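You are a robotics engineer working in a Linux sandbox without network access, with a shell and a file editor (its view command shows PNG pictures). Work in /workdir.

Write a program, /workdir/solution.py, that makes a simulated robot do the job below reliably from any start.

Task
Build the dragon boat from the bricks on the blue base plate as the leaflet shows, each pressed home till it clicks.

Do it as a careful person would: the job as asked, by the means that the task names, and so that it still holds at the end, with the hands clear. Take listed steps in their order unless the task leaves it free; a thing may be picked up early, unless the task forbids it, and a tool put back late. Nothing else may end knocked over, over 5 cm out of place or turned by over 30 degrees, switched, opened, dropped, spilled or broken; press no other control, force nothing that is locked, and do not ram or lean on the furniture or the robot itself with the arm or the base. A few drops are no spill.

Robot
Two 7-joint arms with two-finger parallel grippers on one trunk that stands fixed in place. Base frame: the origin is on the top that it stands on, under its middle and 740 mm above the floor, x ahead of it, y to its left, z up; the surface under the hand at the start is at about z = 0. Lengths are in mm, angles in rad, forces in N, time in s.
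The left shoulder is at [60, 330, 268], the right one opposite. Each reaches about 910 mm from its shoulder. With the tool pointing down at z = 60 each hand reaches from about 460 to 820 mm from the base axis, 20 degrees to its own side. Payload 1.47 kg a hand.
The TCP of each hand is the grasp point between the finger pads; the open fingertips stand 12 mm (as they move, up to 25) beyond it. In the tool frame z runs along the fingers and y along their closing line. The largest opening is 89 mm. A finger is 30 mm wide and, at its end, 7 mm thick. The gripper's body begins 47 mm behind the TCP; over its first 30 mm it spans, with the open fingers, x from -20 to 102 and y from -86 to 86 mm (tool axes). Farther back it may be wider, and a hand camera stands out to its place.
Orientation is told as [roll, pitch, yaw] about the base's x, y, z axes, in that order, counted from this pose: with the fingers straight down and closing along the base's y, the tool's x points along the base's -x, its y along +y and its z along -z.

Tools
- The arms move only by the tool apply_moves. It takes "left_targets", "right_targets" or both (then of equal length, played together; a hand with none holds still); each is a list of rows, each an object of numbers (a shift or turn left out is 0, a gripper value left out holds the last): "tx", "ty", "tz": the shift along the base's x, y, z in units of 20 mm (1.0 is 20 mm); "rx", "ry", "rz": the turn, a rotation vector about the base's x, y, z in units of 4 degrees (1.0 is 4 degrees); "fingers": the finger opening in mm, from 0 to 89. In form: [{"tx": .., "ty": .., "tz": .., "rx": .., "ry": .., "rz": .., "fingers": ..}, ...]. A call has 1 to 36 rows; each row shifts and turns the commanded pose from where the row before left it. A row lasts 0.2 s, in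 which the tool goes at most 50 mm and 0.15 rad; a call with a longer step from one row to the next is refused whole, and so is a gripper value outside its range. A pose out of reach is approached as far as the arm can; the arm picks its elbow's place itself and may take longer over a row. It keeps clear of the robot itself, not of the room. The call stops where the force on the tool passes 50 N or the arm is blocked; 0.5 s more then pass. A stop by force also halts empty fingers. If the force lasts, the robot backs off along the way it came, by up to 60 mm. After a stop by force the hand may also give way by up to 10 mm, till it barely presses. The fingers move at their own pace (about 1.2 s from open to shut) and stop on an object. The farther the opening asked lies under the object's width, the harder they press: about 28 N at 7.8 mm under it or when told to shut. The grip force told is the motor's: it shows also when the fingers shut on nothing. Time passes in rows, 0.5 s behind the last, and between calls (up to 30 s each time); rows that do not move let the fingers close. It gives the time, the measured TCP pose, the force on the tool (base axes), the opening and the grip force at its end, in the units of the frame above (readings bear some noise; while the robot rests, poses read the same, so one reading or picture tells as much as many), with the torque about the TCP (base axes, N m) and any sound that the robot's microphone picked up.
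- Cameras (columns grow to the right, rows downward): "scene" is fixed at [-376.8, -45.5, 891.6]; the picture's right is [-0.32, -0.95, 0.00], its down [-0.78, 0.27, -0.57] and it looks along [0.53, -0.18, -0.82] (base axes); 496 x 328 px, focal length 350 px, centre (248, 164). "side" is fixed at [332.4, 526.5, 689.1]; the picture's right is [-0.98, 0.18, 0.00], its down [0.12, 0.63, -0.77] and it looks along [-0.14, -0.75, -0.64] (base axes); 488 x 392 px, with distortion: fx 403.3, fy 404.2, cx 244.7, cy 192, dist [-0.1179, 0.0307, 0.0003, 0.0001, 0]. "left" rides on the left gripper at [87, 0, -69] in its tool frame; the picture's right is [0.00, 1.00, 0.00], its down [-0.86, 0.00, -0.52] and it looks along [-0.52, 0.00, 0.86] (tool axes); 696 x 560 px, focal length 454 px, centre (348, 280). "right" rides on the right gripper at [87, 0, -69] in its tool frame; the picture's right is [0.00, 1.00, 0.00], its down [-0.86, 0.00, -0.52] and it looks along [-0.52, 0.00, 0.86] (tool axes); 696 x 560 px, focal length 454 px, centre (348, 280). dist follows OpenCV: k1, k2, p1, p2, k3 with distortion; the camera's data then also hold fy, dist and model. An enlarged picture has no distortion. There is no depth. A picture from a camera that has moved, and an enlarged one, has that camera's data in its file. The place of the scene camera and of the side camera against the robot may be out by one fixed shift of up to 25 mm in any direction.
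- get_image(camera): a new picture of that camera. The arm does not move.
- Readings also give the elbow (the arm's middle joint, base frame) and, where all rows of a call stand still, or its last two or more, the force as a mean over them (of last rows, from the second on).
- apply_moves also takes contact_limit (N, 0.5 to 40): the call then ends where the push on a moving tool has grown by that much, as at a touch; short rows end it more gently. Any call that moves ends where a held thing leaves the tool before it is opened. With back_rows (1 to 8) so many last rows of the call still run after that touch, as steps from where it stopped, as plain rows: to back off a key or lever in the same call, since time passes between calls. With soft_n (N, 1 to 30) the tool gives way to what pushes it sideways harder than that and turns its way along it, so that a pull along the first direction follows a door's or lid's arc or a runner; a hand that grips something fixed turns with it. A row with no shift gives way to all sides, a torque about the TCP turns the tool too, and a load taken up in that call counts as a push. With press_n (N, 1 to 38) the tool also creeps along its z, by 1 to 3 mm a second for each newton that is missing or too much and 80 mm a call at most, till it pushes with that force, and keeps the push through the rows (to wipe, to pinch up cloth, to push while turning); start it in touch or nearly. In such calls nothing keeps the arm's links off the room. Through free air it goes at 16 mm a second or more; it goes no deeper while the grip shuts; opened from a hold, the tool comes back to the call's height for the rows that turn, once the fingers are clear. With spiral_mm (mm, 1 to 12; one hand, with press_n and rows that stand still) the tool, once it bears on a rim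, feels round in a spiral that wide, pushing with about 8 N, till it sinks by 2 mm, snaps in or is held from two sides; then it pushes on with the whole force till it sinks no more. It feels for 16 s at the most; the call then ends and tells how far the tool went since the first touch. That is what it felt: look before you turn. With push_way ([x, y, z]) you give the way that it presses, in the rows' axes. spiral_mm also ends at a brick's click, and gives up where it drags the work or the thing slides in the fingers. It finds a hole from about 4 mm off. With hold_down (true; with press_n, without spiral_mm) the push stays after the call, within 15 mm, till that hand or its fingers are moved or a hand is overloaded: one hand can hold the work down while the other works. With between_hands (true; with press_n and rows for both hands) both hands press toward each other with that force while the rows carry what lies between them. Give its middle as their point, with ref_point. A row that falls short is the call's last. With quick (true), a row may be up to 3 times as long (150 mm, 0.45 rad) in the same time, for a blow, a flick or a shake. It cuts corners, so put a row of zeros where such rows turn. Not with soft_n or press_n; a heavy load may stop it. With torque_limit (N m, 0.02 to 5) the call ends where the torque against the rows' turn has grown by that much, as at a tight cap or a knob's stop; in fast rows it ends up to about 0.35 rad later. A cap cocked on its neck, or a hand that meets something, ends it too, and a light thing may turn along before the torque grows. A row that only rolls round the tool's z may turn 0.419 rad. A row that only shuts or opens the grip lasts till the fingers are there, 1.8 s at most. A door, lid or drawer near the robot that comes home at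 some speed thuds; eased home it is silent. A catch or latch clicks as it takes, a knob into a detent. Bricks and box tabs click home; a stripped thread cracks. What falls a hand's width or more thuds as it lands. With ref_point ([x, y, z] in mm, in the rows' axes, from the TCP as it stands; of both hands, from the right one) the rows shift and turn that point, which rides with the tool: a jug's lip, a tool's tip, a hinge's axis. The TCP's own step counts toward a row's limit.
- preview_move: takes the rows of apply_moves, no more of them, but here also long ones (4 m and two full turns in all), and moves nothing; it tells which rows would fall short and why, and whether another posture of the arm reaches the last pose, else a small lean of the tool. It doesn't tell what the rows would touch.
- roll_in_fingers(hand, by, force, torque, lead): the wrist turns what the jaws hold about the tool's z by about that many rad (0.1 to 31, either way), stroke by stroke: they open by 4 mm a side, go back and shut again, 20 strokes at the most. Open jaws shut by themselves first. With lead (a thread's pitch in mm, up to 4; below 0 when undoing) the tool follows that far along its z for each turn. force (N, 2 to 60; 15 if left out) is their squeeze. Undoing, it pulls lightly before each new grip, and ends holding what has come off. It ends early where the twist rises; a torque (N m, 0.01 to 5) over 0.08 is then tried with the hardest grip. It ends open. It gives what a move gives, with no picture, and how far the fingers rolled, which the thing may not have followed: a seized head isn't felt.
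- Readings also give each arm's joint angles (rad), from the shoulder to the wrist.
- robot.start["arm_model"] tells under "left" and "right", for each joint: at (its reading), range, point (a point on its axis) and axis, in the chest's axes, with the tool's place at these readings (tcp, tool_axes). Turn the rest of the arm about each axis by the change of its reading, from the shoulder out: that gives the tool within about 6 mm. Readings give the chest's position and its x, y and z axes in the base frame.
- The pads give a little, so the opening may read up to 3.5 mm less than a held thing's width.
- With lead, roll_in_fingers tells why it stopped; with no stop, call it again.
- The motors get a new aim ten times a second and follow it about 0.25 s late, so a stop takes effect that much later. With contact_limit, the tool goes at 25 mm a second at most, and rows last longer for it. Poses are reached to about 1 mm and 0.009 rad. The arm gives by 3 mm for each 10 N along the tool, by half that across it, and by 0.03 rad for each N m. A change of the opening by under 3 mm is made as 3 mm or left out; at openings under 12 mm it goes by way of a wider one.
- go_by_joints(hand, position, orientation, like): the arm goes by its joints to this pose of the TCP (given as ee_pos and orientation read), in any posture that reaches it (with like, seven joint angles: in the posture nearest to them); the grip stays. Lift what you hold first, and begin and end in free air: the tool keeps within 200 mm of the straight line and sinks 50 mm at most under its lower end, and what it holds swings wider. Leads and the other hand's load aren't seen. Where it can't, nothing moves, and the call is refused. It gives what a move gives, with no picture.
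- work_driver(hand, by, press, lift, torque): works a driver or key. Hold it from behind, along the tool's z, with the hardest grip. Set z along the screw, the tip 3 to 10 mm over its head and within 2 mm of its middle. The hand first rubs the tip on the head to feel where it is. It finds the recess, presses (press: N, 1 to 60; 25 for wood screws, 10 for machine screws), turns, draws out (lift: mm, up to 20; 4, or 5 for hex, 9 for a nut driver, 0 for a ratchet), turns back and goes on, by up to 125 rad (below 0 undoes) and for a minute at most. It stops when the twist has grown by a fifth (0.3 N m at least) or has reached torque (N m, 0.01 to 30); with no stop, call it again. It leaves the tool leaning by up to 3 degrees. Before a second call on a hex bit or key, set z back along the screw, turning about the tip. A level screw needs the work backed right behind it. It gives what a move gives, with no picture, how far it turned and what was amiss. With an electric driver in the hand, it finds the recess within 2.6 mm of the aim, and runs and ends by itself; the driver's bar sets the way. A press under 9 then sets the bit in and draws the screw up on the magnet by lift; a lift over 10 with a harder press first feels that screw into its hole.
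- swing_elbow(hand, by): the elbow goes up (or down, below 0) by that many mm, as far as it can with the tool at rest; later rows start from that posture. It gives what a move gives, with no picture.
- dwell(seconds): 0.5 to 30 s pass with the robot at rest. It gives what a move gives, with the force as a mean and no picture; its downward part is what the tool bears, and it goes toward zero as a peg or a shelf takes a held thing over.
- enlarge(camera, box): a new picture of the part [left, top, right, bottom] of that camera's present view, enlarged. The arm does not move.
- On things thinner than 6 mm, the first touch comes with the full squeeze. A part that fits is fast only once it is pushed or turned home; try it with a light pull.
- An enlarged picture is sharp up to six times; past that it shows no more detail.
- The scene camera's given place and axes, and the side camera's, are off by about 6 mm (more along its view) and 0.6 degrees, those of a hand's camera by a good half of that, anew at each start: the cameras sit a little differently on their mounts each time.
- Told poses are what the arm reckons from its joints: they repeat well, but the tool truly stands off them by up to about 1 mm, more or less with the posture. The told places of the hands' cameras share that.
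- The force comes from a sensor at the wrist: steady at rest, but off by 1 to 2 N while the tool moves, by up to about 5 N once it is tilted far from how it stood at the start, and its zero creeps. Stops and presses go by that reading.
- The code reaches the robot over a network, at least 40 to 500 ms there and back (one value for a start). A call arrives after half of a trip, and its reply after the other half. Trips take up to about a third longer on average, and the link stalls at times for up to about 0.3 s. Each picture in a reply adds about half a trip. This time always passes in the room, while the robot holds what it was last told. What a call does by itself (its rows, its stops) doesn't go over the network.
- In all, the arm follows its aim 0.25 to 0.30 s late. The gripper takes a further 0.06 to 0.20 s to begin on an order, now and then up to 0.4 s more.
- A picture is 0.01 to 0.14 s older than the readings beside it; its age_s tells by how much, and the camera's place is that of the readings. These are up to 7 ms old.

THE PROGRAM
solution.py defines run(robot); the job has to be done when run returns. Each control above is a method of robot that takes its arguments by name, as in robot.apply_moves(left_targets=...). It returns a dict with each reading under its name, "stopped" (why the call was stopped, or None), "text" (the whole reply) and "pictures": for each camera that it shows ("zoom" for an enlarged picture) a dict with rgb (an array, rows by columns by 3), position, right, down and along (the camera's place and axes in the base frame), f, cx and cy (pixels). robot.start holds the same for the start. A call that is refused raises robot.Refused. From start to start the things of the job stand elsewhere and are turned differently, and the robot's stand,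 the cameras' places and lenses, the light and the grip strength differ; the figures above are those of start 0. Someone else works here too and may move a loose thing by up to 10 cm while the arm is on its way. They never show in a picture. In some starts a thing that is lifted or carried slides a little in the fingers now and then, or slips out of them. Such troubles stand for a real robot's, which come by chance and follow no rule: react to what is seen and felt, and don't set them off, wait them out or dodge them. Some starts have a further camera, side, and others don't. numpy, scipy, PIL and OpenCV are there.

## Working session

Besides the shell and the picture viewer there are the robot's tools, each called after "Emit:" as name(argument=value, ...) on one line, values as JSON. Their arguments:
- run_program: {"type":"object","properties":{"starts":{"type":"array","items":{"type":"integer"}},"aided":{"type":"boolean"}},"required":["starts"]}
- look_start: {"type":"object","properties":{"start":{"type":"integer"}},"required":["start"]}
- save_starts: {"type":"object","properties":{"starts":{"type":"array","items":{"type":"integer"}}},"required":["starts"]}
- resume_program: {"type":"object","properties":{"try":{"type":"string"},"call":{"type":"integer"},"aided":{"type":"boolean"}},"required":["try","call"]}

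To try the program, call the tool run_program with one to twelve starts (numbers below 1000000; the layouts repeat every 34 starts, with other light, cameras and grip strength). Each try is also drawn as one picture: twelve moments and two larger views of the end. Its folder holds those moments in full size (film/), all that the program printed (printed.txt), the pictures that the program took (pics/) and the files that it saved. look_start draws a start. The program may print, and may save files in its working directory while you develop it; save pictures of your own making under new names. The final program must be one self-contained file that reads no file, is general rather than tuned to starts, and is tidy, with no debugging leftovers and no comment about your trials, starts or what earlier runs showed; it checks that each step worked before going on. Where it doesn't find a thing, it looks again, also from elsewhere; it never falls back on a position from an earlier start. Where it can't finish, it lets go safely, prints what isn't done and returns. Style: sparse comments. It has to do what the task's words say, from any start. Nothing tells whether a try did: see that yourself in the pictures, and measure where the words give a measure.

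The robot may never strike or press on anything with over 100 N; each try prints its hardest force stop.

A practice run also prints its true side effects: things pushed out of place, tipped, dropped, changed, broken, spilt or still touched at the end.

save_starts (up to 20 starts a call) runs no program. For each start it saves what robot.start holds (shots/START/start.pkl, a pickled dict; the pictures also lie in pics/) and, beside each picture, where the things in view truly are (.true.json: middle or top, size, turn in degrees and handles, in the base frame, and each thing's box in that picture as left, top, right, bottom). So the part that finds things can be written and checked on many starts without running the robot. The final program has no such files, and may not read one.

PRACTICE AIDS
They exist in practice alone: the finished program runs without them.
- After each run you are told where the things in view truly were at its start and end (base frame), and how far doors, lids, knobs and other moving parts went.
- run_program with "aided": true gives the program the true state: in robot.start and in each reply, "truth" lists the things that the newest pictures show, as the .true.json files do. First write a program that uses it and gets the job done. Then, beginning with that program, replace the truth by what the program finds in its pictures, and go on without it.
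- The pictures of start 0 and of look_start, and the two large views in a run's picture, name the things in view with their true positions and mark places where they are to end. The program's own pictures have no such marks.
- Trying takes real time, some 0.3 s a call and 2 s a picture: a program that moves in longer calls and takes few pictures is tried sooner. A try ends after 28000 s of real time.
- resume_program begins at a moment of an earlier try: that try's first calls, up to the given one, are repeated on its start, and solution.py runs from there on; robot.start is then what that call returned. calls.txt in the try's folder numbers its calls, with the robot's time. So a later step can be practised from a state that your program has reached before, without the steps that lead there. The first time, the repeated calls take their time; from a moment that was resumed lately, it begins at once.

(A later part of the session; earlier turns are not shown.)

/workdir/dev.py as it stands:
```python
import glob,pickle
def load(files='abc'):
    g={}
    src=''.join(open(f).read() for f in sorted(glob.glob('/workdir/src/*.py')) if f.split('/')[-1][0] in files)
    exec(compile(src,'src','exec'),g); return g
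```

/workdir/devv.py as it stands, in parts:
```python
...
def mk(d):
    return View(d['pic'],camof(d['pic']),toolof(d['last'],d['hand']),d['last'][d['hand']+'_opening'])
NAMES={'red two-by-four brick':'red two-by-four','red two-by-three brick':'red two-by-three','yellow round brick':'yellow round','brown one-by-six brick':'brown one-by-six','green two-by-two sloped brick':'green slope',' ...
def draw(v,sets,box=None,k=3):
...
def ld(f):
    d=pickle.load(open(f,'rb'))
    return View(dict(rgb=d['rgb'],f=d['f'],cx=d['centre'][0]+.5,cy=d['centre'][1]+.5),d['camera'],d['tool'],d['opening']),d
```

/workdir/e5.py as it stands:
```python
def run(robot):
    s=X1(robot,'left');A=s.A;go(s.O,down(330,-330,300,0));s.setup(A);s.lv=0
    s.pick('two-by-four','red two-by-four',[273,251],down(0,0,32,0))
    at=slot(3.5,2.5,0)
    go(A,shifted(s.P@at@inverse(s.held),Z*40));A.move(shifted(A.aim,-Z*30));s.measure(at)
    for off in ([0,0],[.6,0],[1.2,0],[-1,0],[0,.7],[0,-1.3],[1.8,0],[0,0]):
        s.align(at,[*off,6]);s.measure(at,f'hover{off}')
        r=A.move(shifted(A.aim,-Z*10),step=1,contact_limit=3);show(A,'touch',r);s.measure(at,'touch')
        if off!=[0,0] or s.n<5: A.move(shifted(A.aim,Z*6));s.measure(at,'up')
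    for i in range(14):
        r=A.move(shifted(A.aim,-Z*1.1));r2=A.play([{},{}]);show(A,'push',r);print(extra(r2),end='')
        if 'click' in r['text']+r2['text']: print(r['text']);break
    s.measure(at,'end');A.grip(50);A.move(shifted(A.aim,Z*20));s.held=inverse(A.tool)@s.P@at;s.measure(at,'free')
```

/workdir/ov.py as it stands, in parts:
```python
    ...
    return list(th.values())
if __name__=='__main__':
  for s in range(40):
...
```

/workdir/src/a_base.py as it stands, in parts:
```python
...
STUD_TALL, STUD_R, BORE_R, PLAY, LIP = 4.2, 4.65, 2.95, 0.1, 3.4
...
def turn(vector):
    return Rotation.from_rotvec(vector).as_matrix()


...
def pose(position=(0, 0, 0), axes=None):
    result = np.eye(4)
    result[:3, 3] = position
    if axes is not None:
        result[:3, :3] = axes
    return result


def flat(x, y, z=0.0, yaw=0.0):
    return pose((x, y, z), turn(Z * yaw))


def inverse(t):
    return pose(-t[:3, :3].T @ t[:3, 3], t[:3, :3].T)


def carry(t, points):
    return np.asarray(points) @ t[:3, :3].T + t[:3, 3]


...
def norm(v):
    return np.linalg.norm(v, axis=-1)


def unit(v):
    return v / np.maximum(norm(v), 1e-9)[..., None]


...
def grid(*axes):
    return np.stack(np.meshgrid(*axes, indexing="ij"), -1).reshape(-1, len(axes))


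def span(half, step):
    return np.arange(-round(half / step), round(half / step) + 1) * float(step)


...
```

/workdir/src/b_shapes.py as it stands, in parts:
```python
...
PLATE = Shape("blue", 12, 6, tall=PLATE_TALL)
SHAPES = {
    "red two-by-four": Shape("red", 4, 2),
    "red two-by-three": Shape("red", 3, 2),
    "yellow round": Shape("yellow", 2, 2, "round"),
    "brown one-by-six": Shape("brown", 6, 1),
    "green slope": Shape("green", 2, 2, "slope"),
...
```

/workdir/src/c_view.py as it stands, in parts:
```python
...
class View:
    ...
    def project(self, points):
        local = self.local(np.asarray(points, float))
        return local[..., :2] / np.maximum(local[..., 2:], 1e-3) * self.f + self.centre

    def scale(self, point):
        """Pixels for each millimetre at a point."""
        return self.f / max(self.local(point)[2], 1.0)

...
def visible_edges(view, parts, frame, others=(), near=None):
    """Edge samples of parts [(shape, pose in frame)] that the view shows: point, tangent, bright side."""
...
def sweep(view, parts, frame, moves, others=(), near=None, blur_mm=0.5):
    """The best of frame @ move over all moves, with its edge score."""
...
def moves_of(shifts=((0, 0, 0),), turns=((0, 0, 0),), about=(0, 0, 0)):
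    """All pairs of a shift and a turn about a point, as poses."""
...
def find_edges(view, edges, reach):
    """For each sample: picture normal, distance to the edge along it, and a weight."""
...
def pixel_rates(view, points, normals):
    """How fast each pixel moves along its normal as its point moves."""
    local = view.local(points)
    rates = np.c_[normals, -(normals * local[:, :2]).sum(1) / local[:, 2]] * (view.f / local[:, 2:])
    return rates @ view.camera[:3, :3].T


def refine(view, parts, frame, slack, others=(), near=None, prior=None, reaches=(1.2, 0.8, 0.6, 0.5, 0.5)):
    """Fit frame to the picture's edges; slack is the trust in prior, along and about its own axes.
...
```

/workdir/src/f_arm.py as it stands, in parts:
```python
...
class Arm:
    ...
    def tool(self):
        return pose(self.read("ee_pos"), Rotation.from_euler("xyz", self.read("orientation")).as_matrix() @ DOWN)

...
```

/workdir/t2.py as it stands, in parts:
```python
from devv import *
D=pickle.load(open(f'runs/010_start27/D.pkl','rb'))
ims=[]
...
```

View /workdir/pics/a.png

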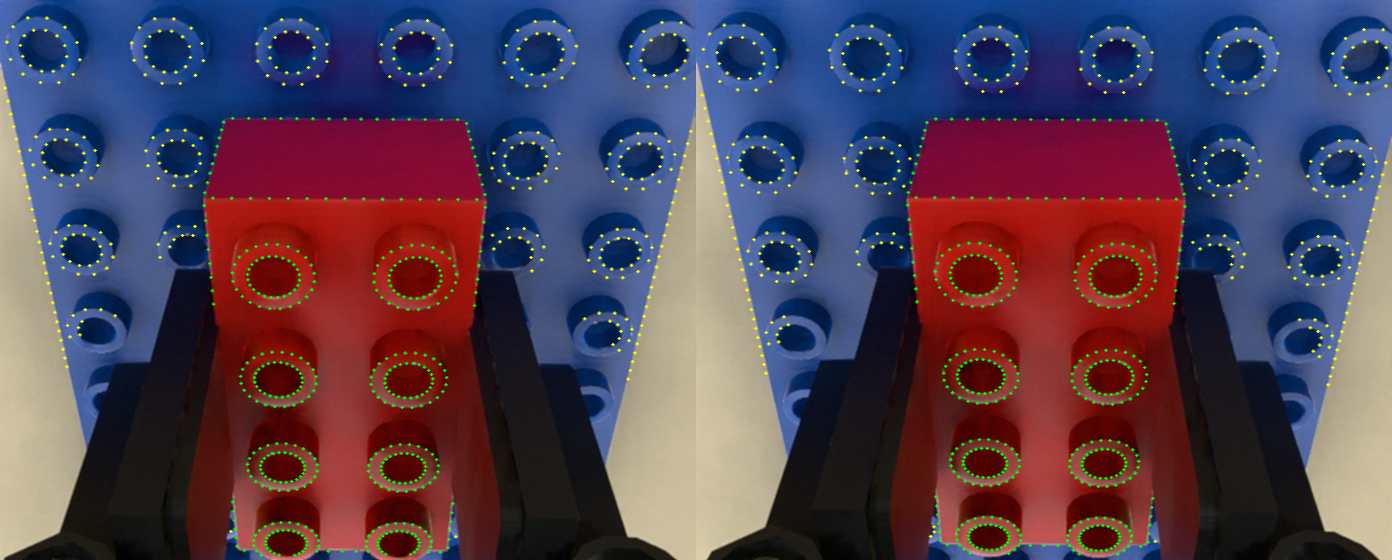

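```bash
cd /workdir
cat > t5.py <<'E'
from devv import *
import glob
I=np.eye(4)
def dims(v,sh,F,others=(),usef=False,parts=None):
    for it in range(3):
        e=visible_edges(v,[(sh,I)],F,others);n,m,w=find_edges(v,e,max(2.5,.7*v.scale(F[:3,3])));R=pixel_rates(v,e[:,0],n)
        loc=carry(inverse(F),e[:,0]);ring=norm(e[:,2])>0
        r=np.min(norm(loc[:,None,:2]-sh.studs[None,:,:2]),1);out=ring&(r>4);inn=ring&(r<4)
        rb=(R*e[:,2]).sum(1);rz=R@F[:3,2]
        o=np.sign(loc)*(abs(abs(loc)-[*sh.half,99])<.01) if sh.form!='round' else unit(loc*[1,1,0])
        ro=(R*(o@F[:3,:3].T)).sum(1)
        lip=(abs(loc[:,2]-LIP)<.01)&(sh.form=='slope')
        J=np.c_[R,np.cross(e[:,0]-F[:3,3],R),-rb*out,rb*inn,rz*ring,ro*~ring,-rz*(loc[:,2]<.01),rz*lip,((v.project(e[:,0])-v.centre)*n).sum(1)/100*usef]
        x=np.zeros(13)
        for k in range(8):
            ww=w/(1+((m-J@x)/.7)**2);x=np.linalg.solve((J.T*ww)@J+np.eye(13)*.05,(J.T*ww)@m)
        F=pose(F[:3,3]+x[:3],turn(x[3:6])@F[:3,:3])
    return x[6:],np.median(abs(m-J@x))*1.48,F
if __name__=='__main__':
  print('dRout dRin dStud dHalf dTall dLip df%')
  for f in sorted(glob.glob('runs/012_start6/v*.pkl'))[::5]:
    v,d=ld(f);H=v.tool@d['held'];sh=SHAPES['red two-by-four']
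    for uf in (0,1):
        a=dims(v,sh,H,usef=uf);b=dims(v,PLATE,d['P'],[(sh,H)],usef=uf);print(a[0],f'{a[1]:.2f}',b[0],f'{b[1]:.2f}')
  D=pickle.load(open(f'runs/010_start6/D.pkl','rb'))+pickle.load(open(f'runs/010_start27/D.pkl','rb'))
  for d in D:
    if d['tag']=='plate':
        v=mk(d);t=d['truth'][0];F=flat(*t['centre'][:2],0,np.radians(t['yaw']));parts=[(PLATE,I)]
        F,_=sweep(v,parts,F,moves_of(grid(span(7,.7),span(7,.7),span(4,2))));F,_,_=refine(v,parts,F,[9,9,9,.05,.05,.1],reaches=(1.2,1.2,.8,.8,.6,.5,.5))
        b=dims(v,PLATE,F,usef=1);print(b[0],f'{b[1]:.2f}')
E
python3 t5.py
```

```text
dRout dRin dStud dHalf dTall dLip df%
[ 0.01 -0.02 -0.08 -0.01  0.05  0.    0.  ] 0.53 [-0.01  0.01  0.07 -0.27  0.    0.    0.  ] 0.52
[ 0.   -0.02 -0.08 -0.01  0.09  0.   -0.47] 0.51 [-0.01  0.01  0.07 -0.27  0.    0.   -0.01] 0.51
[ 0.   -0.04 -0.09 -0.03 -0.03  0.    0.  ] 0.48 [-0.02  0.02  0.16 -0.23  0.    0.    0.  ] 0.42
[-0.05 -0.05 -0.19 -0.07  0.5   0.    2.27] 1.57 [-0.02  0.02  0.18 -0.23  0.    0.    0.12] 0.42
[ 0.01 -0.02 -0.08 -0.03  0.01  0.    0.  ] 0.52 [-0.01  0.02  0.12 -0.26  0.    0.    0.  ] 0.53
[-0.04 -0.04 -0.17 -0.05  0.66  0.    2.26] 1.48 [-0.01  0.01  0.12 -0.27  0.    0.    0.26] 0.49
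[ 0.01 -0.04 -0.09 -0.05 -0.02  0.    0.  ] 0.49 [-0.02  0.02  0.05 -0.29  0.    0.    0.  ] 0.49
[-0.05 -0.03 -0.17 -0.02  0.41  0.   -0.08] 0.95 [-0.02  0.02  0.   -0.32  0.    0.    0.22] 0.49
[ 0.01 -0.02 -0.09 -0.02  0.02  0.    0.  ] 0.49 [-0.06  0.02  0.01  0.    0.    0.    0.  ] 2.93
[-0.04 -0.05 -0.19  0.    0.43  0.    0.8 ] 1.08 [-0.05 -0.08 -0.42 -0.07  0.    0.    0.85] 3.08
[ 0.   -0.02 -0.16 -0.   -0.08  0.    0.  ] 0.44 [-0.01 -0.   -0.91 -0.69  0.    0.    0.  ] 0.50
[ 0.   -0.02 -0.16 -0.   -0.09  0.    0.12] 0.44 [-0.02 -0.01 -0.85 -0.67  0.    0.    0.04] 0.50
[-0.04 -0.06  0.16 -0.14  0.    0.   -0.13] 0.27
[-0.03 -0.06 -0.03 -0.25  0.    0.    0.05] 0.25
[-0.03 -0.07  0.1  -0.21  0.    0.   -0.15] 0.28
[-0.07  0.03 -0.01 -0.15  0.    0.    0.05] 0.23
[-0.06  0.02  0.   -0.18  0.    0.   -0.  ] 0.21
[-0.06  0.02  0.04 -0.17  0.    0.   -0.15] 0.21
[-0.08  0.05 -0.02 -0.13  0.    0.    0.02] 0.22
[-0.08  0.04 -0.01 -0.15  0.    0.   -0.02] 0.20
[-0.08  0.05 -0.03 -0.18  0.    0.    0.02] 0.22
[-0.03 -0.05  0.04 -0.17  0.    0.   -0.03] 0.31
[-0.04 -0.06  0.03 -0.2   0.    0.    0.13] 0.28
[-0.03 -0.07  0.09 -0.2   0.    0.   -0.02] 0.28
```

```bash
cd /workdir; ls; ls src runs; wc -l src/*.py; cat src/a_base.py src/b_shapes.py
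```

```text
dev.py
devv.py
e1.py
e2.py
e3.py
e4.py
e5.py
exlib.py
ov.py
pics
runs
shots
solution.py
src
start0
t1.py
t2.py
t3.py
t4.py
t5.py
x5.py
runs:
002_start1
004_start6
005_start6
006_start6
007_start1
007_start12
007_start16
007_start22
007_start3
007_start30
007_start45
007_start7
008_start6
009_start6
010_start1
010_start27
010_start35
010_start6
011_start6
012_start6

src:
a_base.py
b_shapes.py
c_view.py
f_arm.py
   82 src/a_base.py
   84 src/b_shapes.py
  182 src/c_view.py
  137 src/f_arm.py
  485 total
"""Build the brick dragon boat on the blue base plate."""
import cv2
import numpy as np
from scipy.optimize import least_squares, minimize
from scipy.spatial import ConvexHull
from scipy.spatial.transform import Rotation

PITCH, TALL, PLATE_TALL = 16.0, 19.2, 6.4
STUD_TALL, STUD_R, BORE_R, PLAY, LIP = 4.2, 4.65, 2.95, 0.1, 3.4
DOWN = np.diag([-1.0, 1.0, -1.0])
X, Y, Z = np.eye(3)


class Trouble(Exception):
    """A step did not work out."""


def turn(vector):
    return Rotation.from_rotvec(vector).as_matrix()


def turn_of(matrix):
    return Rotation.from_matrix(matrix[:3, :3]).as_rotvec()


def pose(position=(0, 0, 0), axes=None):
    result = np.eye(4)
    result[:3, 3] = position
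    if axes is not None:
        result[:3, :3] = axes
    return result


def flat(x, y, z=0.0, yaw=0.0):
    return pose((x, y, z), turn(Z * yaw))


def inverse(t):
    return pose(-t[:3, :3].T @ t[:3, 3], t[:3, :3].T)


def carry(t, points):
    return np.asarray(points) @ t[:3, :3].T + t[:3, 3]


def shifted(t, by):
    return pose(t[:3, 3] + by, t[:3, :3])


def yaw_of(t):
    return np.arctan2(t[1, 0], t[0, 0])


def tilt_of(t):
    return np.arccos(np.clip(t[2, 2], -1, 1))


def norm(v):
    return np.linalg.norm(v, axis=-1)


def unit(v):
    return v / np.maximum(norm(v), 1e-9)[..., None]


def wrap(angle, period=2 * np.pi):
    return (angle + period / 2) % period - period / 2


def grid(*axes):
    return np.stack(np.meshgrid(*axes, indexing="ij"), -1).reshape(-1, len(axes))


def span(half, step):
    return np.arange(-round(half / step), round(half / step) + 1) * float(step)


def circle(count):
    angles = (np.arange(count) + 0.5) * 2 * np.pi / count
    return np.c_[np.cos(angles), np.sin(angles), 0 * angles]


class Shape:
    """A convex body with studs; the origin is the middle of its underside."""

    def __init__(self, colour, nx, ny, form="box", tall=TALL):
        self.colour, self.form, self.tall = colour, form, tall
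        self.half = np.array([nx, ny]) * PITCH / 2 - PLAY
        self.symmetry = 1 if form == "slope" else 4 if nx == ny else 2
        a, b = self.half
        if form == "round":
            rim = circle(40) * a
            self.corners = np.r_[rim, rim + Z * tall]
        else:
            side = [(-a, 0), (a, 0), (-a, tall)]
            side += [(0, tall), (a, LIP)] if form == "slope" else [(a, tall)]
            self.corners = np.array([(x, y, z) for x, z in side for y in (-b, b)], float)
        columns = (np.arange(1 if form == "slope" else nx) - (nx - 1) / 2) * PITCH
        self.studs = grid(columns, (np.arange(ny) - (ny - 1) / 2) * PITCH, [tall + STUD_TALL])
        self.outline = np.r_[self.corners, (self.studs[:, None] + circle(8) * STUD_R).reshape(-1, 3)]
        self.middle = Z * tall / 2
        hull = ConvexHull(self.corners)
        self.planes = np.unique(hull.equations.round(5), axis=0)
        self._sample_edges(hull)

    def _sample_edges(self, hull):
        """Each sample: point, tangent, the normals of its two faces, and its bright side if known."""
        rows = []
        for i, (face, beside) in enumerate(zip(hull.simplices, hull.neighbors)):
            for k, j in enumerate(beside):
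                n1, n2 = hull.equations[i, :3], hull.equations[j, :3]
                if j < i or n1 @ n2 > 0.9999:
                    continue
                start, end = self.corners[np.delete(face, k)]
                count = max(1, int(norm(end - start) / 2))
                rows += [(start + (end - start) * (s + 0.5) / count, unit(end - start), n1, n2, 0 * Z)
                         for s in range(count)]
        for stud in self.studs:
            for out in circle(12 if len(self.studs) > 20 else 24):
                along = np.cross(Z, out)
                rows += [(stud + out * STUD_R, along, Z, Z, -out), (stud + out * BORE_R, along, Z, Z, out)]
        self.samples = np.array(rows)

    def hides(self, points, eye, margin):
        """Which points (own frame) lie behind the body or a stud, seen from eye."""
        hidden = ray_hits(self.planes, points, eye, margin)
        top = self.studs[0, 2]
        if eye[2] > top:
            for level in (top, top - STUD_TALL / 2):
                share = (level - points[:, 2]) / np.maximum(eye[2] - points[:, 2], 1e-6)
                at = (points + (eye - points) * share[:, None])[:, :2]
                first, last = self.studs[0, :2], self.studs[-1, :2]
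                nearest = np.clip(first + np.round((at - first) / PITCH) * PITCH, first, last)
                hidden |= (points[:, 2] < level - 0.5) & (norm(at - nearest) < STUD_R + 0.6)
        return hidden


def ray_hits(planes, points, eye, margin=0.0):
    """Which lines from points to eye pass through the convex solid, grown by margin."""
    start = points @ planes[:, :3].T + planes[:, 3] - margin
    rate = planes[:, :3] @ eye + planes[:, 3] - margin - start
    rate = np.where(np.abs(rate) < 1e-9, 1e-9, rate)
    cross = -start / rate
    enter = np.where(rate < 0, cross, 0).max(1).clip(0)
    leave = np.where(rate > 0, cross, 1).min(1).clip(None, 1)
    return enter < leave


def box_planes(low, high):
    return np.c_[np.r_[np.eye(3), -np.eye(3)], np.r_[-np.array(high, float), low]]


PLATE = Shape("blue", 12, 6, tall=PLATE_TALL)
SHAPES = {
    "red two-by-four": Shape("red", 4, 2),
    "red two-by-three": Shape("red", 3, 2),
    "yellow round": Shape("yellow", 2, 2, "round"),
    "brown one-by-six": Shape("brown", 6, 1),
    "green slope": Shape("green", 2, 2, "slope"),
    "green two-by-two": Shape("green", 2, 2),
    "green two-by-three": Shape("green", 3, 2),
    "orange slope": Shape("orange", 2, 2, "slope"),
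    "white round": Shape("white", 1, 1, "round"),
}
```

```bash
cd /workdir; cat src/c_view.py src/f_arm.py
```

```text
def tip_reach(opening):
    """How far the fingertips stand beyond the TCP."""
    return np.sqrt(55.0 ** 2 - (opening / 2 - 9) ** 2) - 30.0


def finger_solids(opening):
    """Boxes in the tool frame that cover what the fingers hide from the hand's camera."""
    inner, tip = opening / 2, tip_reach(opening)
    boxes = [((-16, inner, -60), (16, inner + 8, tip + 0.5)), ((-16, inner + 5, -60), (16, inner + 15, tip - 13)),
             ((-16, inner + 5, -60), (16, inner + 40, tip - 34))]
    mirrored = [((lo[0], -hi[1], lo[2]), (hi[0], -lo[1], hi[2])) for lo, hi in boxes]
    return [box_planes(lo, hi) for lo, hi in boxes + mirrored]


class View:
    """A picture with its camera's pose and the hand that took it."""

    def __init__(self, picture, camera, tool, opening):
        self.rgb, self.camera, self.tool, self.opening = picture["rgb"], camera, tool, opening
        self.f, self.centre = picture["f"], np.array([picture["cx"], picture["cy"]]) - 0.5
        self.size = np.array(self.rgb.shape[1::-1])
        self.eye = camera[:3, 3]
        self._tones = {}

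    def tones(self, blur):
        if blur not in self._tones:
            self._tones[blur] = cv2.GaussianBlur(self.rgb.astype(np.float32), (0, 0), blur)
        return self._tones[blur]

    def local(self, points):
        return (points - self.eye) @ self.camera[:3, :3]

    def project(self, points):
        local = self.local(np.asarray(points, float))
        return local[..., :2] / np.maximum(local[..., 2:], 1e-3) * self.f + self.centre

    def scale(self, point):
        """Pixels for each millimetre at a point."""
        return self.f / max(self.local(point)[2], 1.0)

    def on_level(self, pixels, z):
        flat_rays = (np.asarray(pixels, float) - self.centre) / self.f
        rays = flat_rays @ self.camera[:3, :2].T + self.camera[:3, 2]
        return self.eye + rays * (z - self.eye[2]) / np.minimum(rays[..., 2:], -1e-3)

    def shows(self, points, border=4):
        """Which points are inside the picture and not behind a finger."""
        pixels = self.project(points)
        seen = ((pixels > border) & (pixels < self.size - 1 - border)).all(1) & (self.local(points)[:, 2] > 20)
        back = inverse(self.tool)
        for planes in finger_solids(self.opening):
            seen &= ~ray_hits(planes, carry(back, points), carry(back, self.eye), 0.3)
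        return seen


def sample(image, pixels):
    pixels = np.ascontiguousarray(pixels, np.float32)
    return cv2.remap(image, pixels, None, cv2.INTER_LINEAR, borderMode=cv2.BORDER_REPLICATE)


LUMA = np.array([0.35, 0.45, 0.2], np.float32)


def visible_edges(view, parts, frame, others=(), near=None):
    """Edge samples of parts [(shape, pose in frame)] that the view shows: point, tangent, bright side."""
    placed = [(shape, frame @ at) for shape, at in parts]
    found = []
    for index, (shape, at) in enumerate(placed):
        rows = shape.samples @ at[:3, :3].T
        points = rows[:, 0] + at[:3, 3]
        sight = unit(view.eye - points)
        facing = np.einsum("nkj,nj->nk", rows[:, 2:4], sight)
        ring = norm(rows[:, 4]) > 0
        smooth = ((rows[:, 2] * rows[:, 3]).sum(1) > 0.95) & ~ring
        keep = np.where(smooth, facing.prod(1) < 0, facing.max(1) > 0.2) & view.shows(points)
        if near is not None:
            keep &= norm(points - near[0]) < near[1]
        points, rows = points[keep], rows[keep]
        for k, (other, where) in enumerate(placed + list(others)):
            back = inverse(where)
            seen = ~other.hides(carry(back, points), carry(back, view.eye), -0.2 if k == index else 0.5)
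            points, rows = points[seen], rows[seen]
        found.append(np.stack([points, rows[:, 1], rows[:, 4]], 1))
    return np.concatenate(found)


def edge_normals(view, edges):
    """Pixels of the samples, and picture normals that point to the bright side where it is known."""
    pixels = view.project(edges[:, 0])
    along = unit(view.project(edges[:, 0] + 0.05 * edges[:, 1]) - pixels)
    normals = along[:, ::-1] * [1, -1]
    bright = ((view.project(edges[:, 0] + 0.05 * edges[:, 2]) - pixels) * normals).sum(1)
    return pixels, normals * np.where(bright < 0, -1, 1)[:, None], norm(edges[:, 2]) > 0


def edge_strength(view, pixels, normals, ring, blur, one_level=False):
    """Step in tone across each sample; pixels and normals are (samples, trials, 2)."""
    tones, reach = view.tones(blur), max(0.8, blur)
    ahead, behind = sample(tones, pixels + normals * reach), sample(tones, pixels - normals * reach)
    level = (ahead + behind) @ LUMA / 2 + 25
    step = np.where(ring[:, None], (ahead - behind) @ LUMA, np.sqrt((ahead - behind) ** 2 @ LUMA))
    return step / (level.mean(1, keepdims=True) if one_level else level)


def sweep(view, parts, frame, moves, others=(), near=None, blur_mm=0.5):
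    """The best of frame @ move over all moves, with its edge score."""
    edges = visible_edges(view, parts, frame, others, near)
    if len(edges) < 12:
        return frame, -1.0
    edges = edges[::len(edges) // 500 + 1]
    _, normals, ring = edge_normals(view, edges)
    blur = round(float(np.clip(blur_mm * view.scale(edges[:, 0].mean(0)), 0.7, 5)), 1)
    local = carry(inverse(frame), edges[:, 0])
    scores = []
    for first in range(0, len(moves), 1000):
        trials = frame @ moves[first:first + 1000]
        pixels = view.project((trials[:, :3, :3] @ local.T + trials[:, :3, 3:]).transpose(2, 0, 1))
        strength = edge_strength(view, pixels, normals[:, None], ring, blur)
        scores.append(np.tanh(strength / 0.15).mean(0))
    scores = np.concatenate(scores)
    return frame @ moves[scores.argmax()], float(scores.max())


def moves_of(shifts=((0, 0, 0),), turns=((0, 0, 0),), about=(0, 0, 0)):
    """All pairs of a shift and a turn about a point, as poses."""
    shifts, axes = np.asarray(shifts, float), Rotation.from_rotvec(np.asarray(turns, float)).as_matrix()
    result = np.tile(np.eye(4), (len(shifts), len(axes), 1, 1))
    result[:, :, :3, :3] = axes
    result[:, :, :3, 3] = shifts[:, None] + about - axes @ np.asarray(about, float)
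    return result.reshape(-1, 4, 4)


def find_edges(view, edges, reach):
    """For each sample: picture normal, distance to the edge along it, and a weight."""
    pixels, normals, ring = edge_normals(view, edges)
    offsets = span(reach, 0.5)
    trials = pixels[:, None] + normals[:, None] * offsets[:, None]
    strength = edge_strength(view, trials, normals[:, None], ring, 0.7, one_level=True)
    peak = (strength[:, 1:-1] >= strength[:, :-2]) & (strength[:, 1:-1] > strength[:, 2:])
    best = (strength[:, 1:-1] * peak * np.exp(-0.8 * (offsets[1:-1] / reach) ** 2)).argmax(1)
    rows = np.arange(len(edges))
    before, top, after = (strength[rows, best + k] for k in range(3))
    between = (after - before) / np.maximum(4 * top - 2 * before - 2 * after, 1e-6)
    weight = np.clip((top - 0.015) / 0.08, 0, 1) * peak[rows, best]
    return normals, offsets[best + 1] + 0.5 * np.clip(between, -0.5, 0.5), weight


def pixel_rates(view, points, normals):
    """How fast each pixel moves along its normal as its point moves."""
    local = view.local(points)
    rates = np.c_[normals, -(normals * local[:, :2]).sum(1) / local[:, 2]] * (view.f / local[:, 2:])
    return rates @ view.camera[:3, :3].T


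def refine(view, parts, frame, slack, others=(), near=None, prior=None, reaches=(1.2, 0.8, 0.6, 0.5, 0.5)):
    """Fit frame to the picture's edges; slack is the trust in prior, along and about its own axes.

    Gives the frame, the share of edges that agree, and their number.
    """
    prior = frame if prior is None else prior
    stiffness = np.diag(1 / np.asarray(slack, float) ** 2)
    agree = np.zeros(0)
    for reach_mm in reaches:
        edges = visible_edges(view, parts, frame, others, near)
        if len(edges) < 12:
            return frame, 0.0, len(edges)
        reach = max(2.0, reach_mm * view.scale(edges[:, 0].mean(0)))
        normals, misses, weight = find_edges(view, edges, reach)
        rates = pixel_rates(view, edges[:, 0], normals)
        arms = edges[:, 0] - frame[:3, 3]
        jacobian = np.c_[rates @ prior[:3, :3], np.cross(arms, rates) @ prior[:3, :3]]
        drift = np.r_[frame[:3, 3] - prior[:3, 3], turn_of(frame @ inverse(prior))].reshape(2, 3) @ prior[:3, :3]
        step = np.zeros(6)
        for width in (0.6, 0.4, 0.3, 0.25):
            robust = weight / (1 + ((misses - jacobian @ step) / (width * reach)) ** 2) ** 2
            weighted = jacobian.T * robust
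            step = np.linalg.solve(weighted @ jacobian + stiffness, weighted @ misses - stiffness @ drift.ravel())
        frame = pose(frame[:3, 3] + prior[:3, :3] @ step[:3], turn(prior[:3, :3] @ step[3:]) @ frame[:3, :3])
        agree = (weight > 0.2) & (np.abs(misses - jacobian @ step) < max(0.8, 0.35 * reach))
    return frame, float(agree.mean()), len(agree)


def finger_edges(opening):
    """Samples of the fingers' outline in the tool frame: point, tangent, bright side."""
    tip, inner = tip_reach(opening), opening / 2
    rows = []
    for side in (1, -1):
        rows += [((16, side * (inner + 6.7), tip - z), Z, side * Y) for z in np.linspace(4, 11, 8)]
        rows += [((16, side * (inner + y), tip - 3.0), Y, Z) for y in np.linspace(3.2, 6, 8)]
        rows += [((x, side * inner, tip - 1.5), X, -side * Y) for x in np.linspace(-10, 10, 8)]
        rows += [((-14.75, side * inner, tip - z), Z, -side * Y) for z in np.linspace(5, 22, 8)]
    return np.array(rows, float)


def fit_mount(shots, mount):
    """The camera's pose in the tool frame, from pictures of the fingers, and how well it fits."""
    def views_from(camera):
        return [View(picture, camera, np.eye(4), opening) for picture, opening in shots]

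    outlines = [finger_edges(opening) for _, opening in shots]
    shifts = grid(span(9, 0.6), span(9, 0.6), span(9, 1.5)) @ mount[:3, :3].T
    scores = 0
    for view, edges in zip(views_from(mount), outlines):
        _, normals, ring = edge_normals(view, edges)
        pixels = view.project(edges[:, :1] - shifts)
        scores = scores + np.tanh(edge_strength(view, pixels, normals[:, None], ring, 2.0) / 0.5).mean(0)
    fitted = shifted(mount, shifts[scores.argmax()])
    stiffness = np.diag(1 / np.array([6, 6, 6, 0.002, 0.002, 0.002]) ** 2)
    for reach in (6, 4, 3, 2, 2):
        jacobian, misses, weight = [], [], []
        for view, edges in zip(views_from(fitted), outlines):
            normals, miss, trust = find_edges(view, edges, reach)
            rates = pixel_rates(view, edges[:, 0], normals)
            jacobian.append(-np.c_[rates, np.cross(edges[:, 0] - view.eye, rates)])
            misses.append(miss)
            weight.append(trust)
        jacobian, misses, weight = map(np.concatenate, (jacobian, misses, weight))
        weighted = jacobian.T * weight / (1 + (2 * misses / reach) ** 2)
        drift = np.r_[fitted[:3, 3] - mount[:3, 3], turn_of(fitted @ inverse(mount))]
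        step = np.linalg.solve(weighted @ jacobian + stiffness, weighted @ misses - stiffness @ drift)
        fitted = pose(fitted[:3, 3] + step[:3], turn(step[3:]) @ fitted[:3, :3])
    return fitted, float(((weight > 0.3) & (np.abs(misses) < 1.2)).mean())


def camera_of(picture):
    axes = np.c_[picture["right"], picture["down"], picture["along"]]
    return pose(picture["position"], Rotation.from_matrix(axes).as_matrix())


class Arm:
    """One arm with its gripper and camera; readings are shared by both arms."""

    def __init__(self, robot, side, readings):
        self.robot, self.side, self.readings = robot, side, readings
        self.aim = self.tool
        self.told_mount = self.mount = None

    def read(self, name):
        return np.array(self.readings[f"{self.side}_{name}"], float)

    @property
    def tool(self):
        return pose(self.read("ee_pos"), Rotation.from_euler("xyz", self.read("orientation")).as_matrix() @ DOWN)

    @property
    def opening(self):
        return float(self.read("opening"))

    @property
    def joints(self):
        return self.read("joint angles")

    def call(self, name, **arguments):
        reply = getattr(self.robot, name)(**arguments)
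        self.readings.update({key: value for key, value in reply.items() if key != "pictures"})
        return reply

    def play(self, rows, **options):
        reply = self.call("apply_moves", **{f"{self.side}_targets": rows}, **options)
        if reply["stopped"] or "press_n" in options:
            self.aim = self.tool
        return reply

    def rows_to(self, start, goal, step=30.0, swing=0.13):
        shift, spin = goal[:3, 3] - start[:3, 3], turn_of(goal @ inverse(start))
        count = int(max(1, np.ceil(norm(shift) / step), np.ceil(norm(spin) / swing)))
        values = np.r_[shift / 20, np.degrees(spin) / 4] / count
        return [dict(zip(("tx", "ty", "tz", "rx", "ry", "rz"), values.tolist())) for _ in range(count)]

    def move(self, goal, step=30.0, fingers=None, **options):
        """Go straight to a pose of the tool."""
        rows = self.rows_to(self.aim, goal, step)
        if fingers is not None:
            rows[0]["fingers"] = float(fingers)
        self.aim = goal
        for first in range(0, len(rows), 36):
            reply = self.play(rows[first:first + 36], **options)
            if reply["stopped"]:
                break
        return reply

    def grip(self, opening):
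        return self.play([{"fingers": float(opening)}, {}])

    def look(self, around=None):
        """A picture from the hand; with points given, enlarged to hold them."""
        if around is None:
            picture = self.call("get_image", camera=self.side)["pictures"][self.side]
        else:
            pixels = self.view_from(self.tool).project(around)
            size = self.blank["rgb"].shape[1::-1]
            half = np.minimum(np.maximum(np.ptp(pixels, axis=0), 110), size) / 2
            middle = np.clip((pixels.min(0) + pixels.max(0)) / 2, half, size - half)
            box = np.r_[middle - half, middle + half].astype(int).tolist()
            picture = self.call("enlarge", camera=self.side, box=box)["pictures"]["zoom"]
        if self.mount is None:
            self.told_mount = self.mount = inverse(self.tool) @ camera_of(picture)
            self.blank = picture
        tool = camera_of(picture) @ inverse(self.told_mount)
        return View(picture, tool @ self.mount, tool, self.opening)

    def view_from(self, tool, opening=None):
        """The geometry of a picture that would be taken at a pose of the tool."""
        return View(self.blank, tool @ self.mount, tool, self.opening if opening is None else opening)

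    def calibrate(self):
        """Find how the camera truly sits, from the look of the fingers."""
        shots = []
        for opening in (89, 45):
            self.play([{"fingers": opening}, {}, {}, {}])
            view = self.look()
            shots.append(({"rgb": view.rgb, "f": view.f, "cx": view.centre[0] + 0.5, "cy": view.centre[1] + 0.5},
                          view.opening))
        fitted, agreement = fit_mount(shots, self.told_mount)
        if agreement > 0.7:
            self.mount = fitted
        return agreement > 0.7
```

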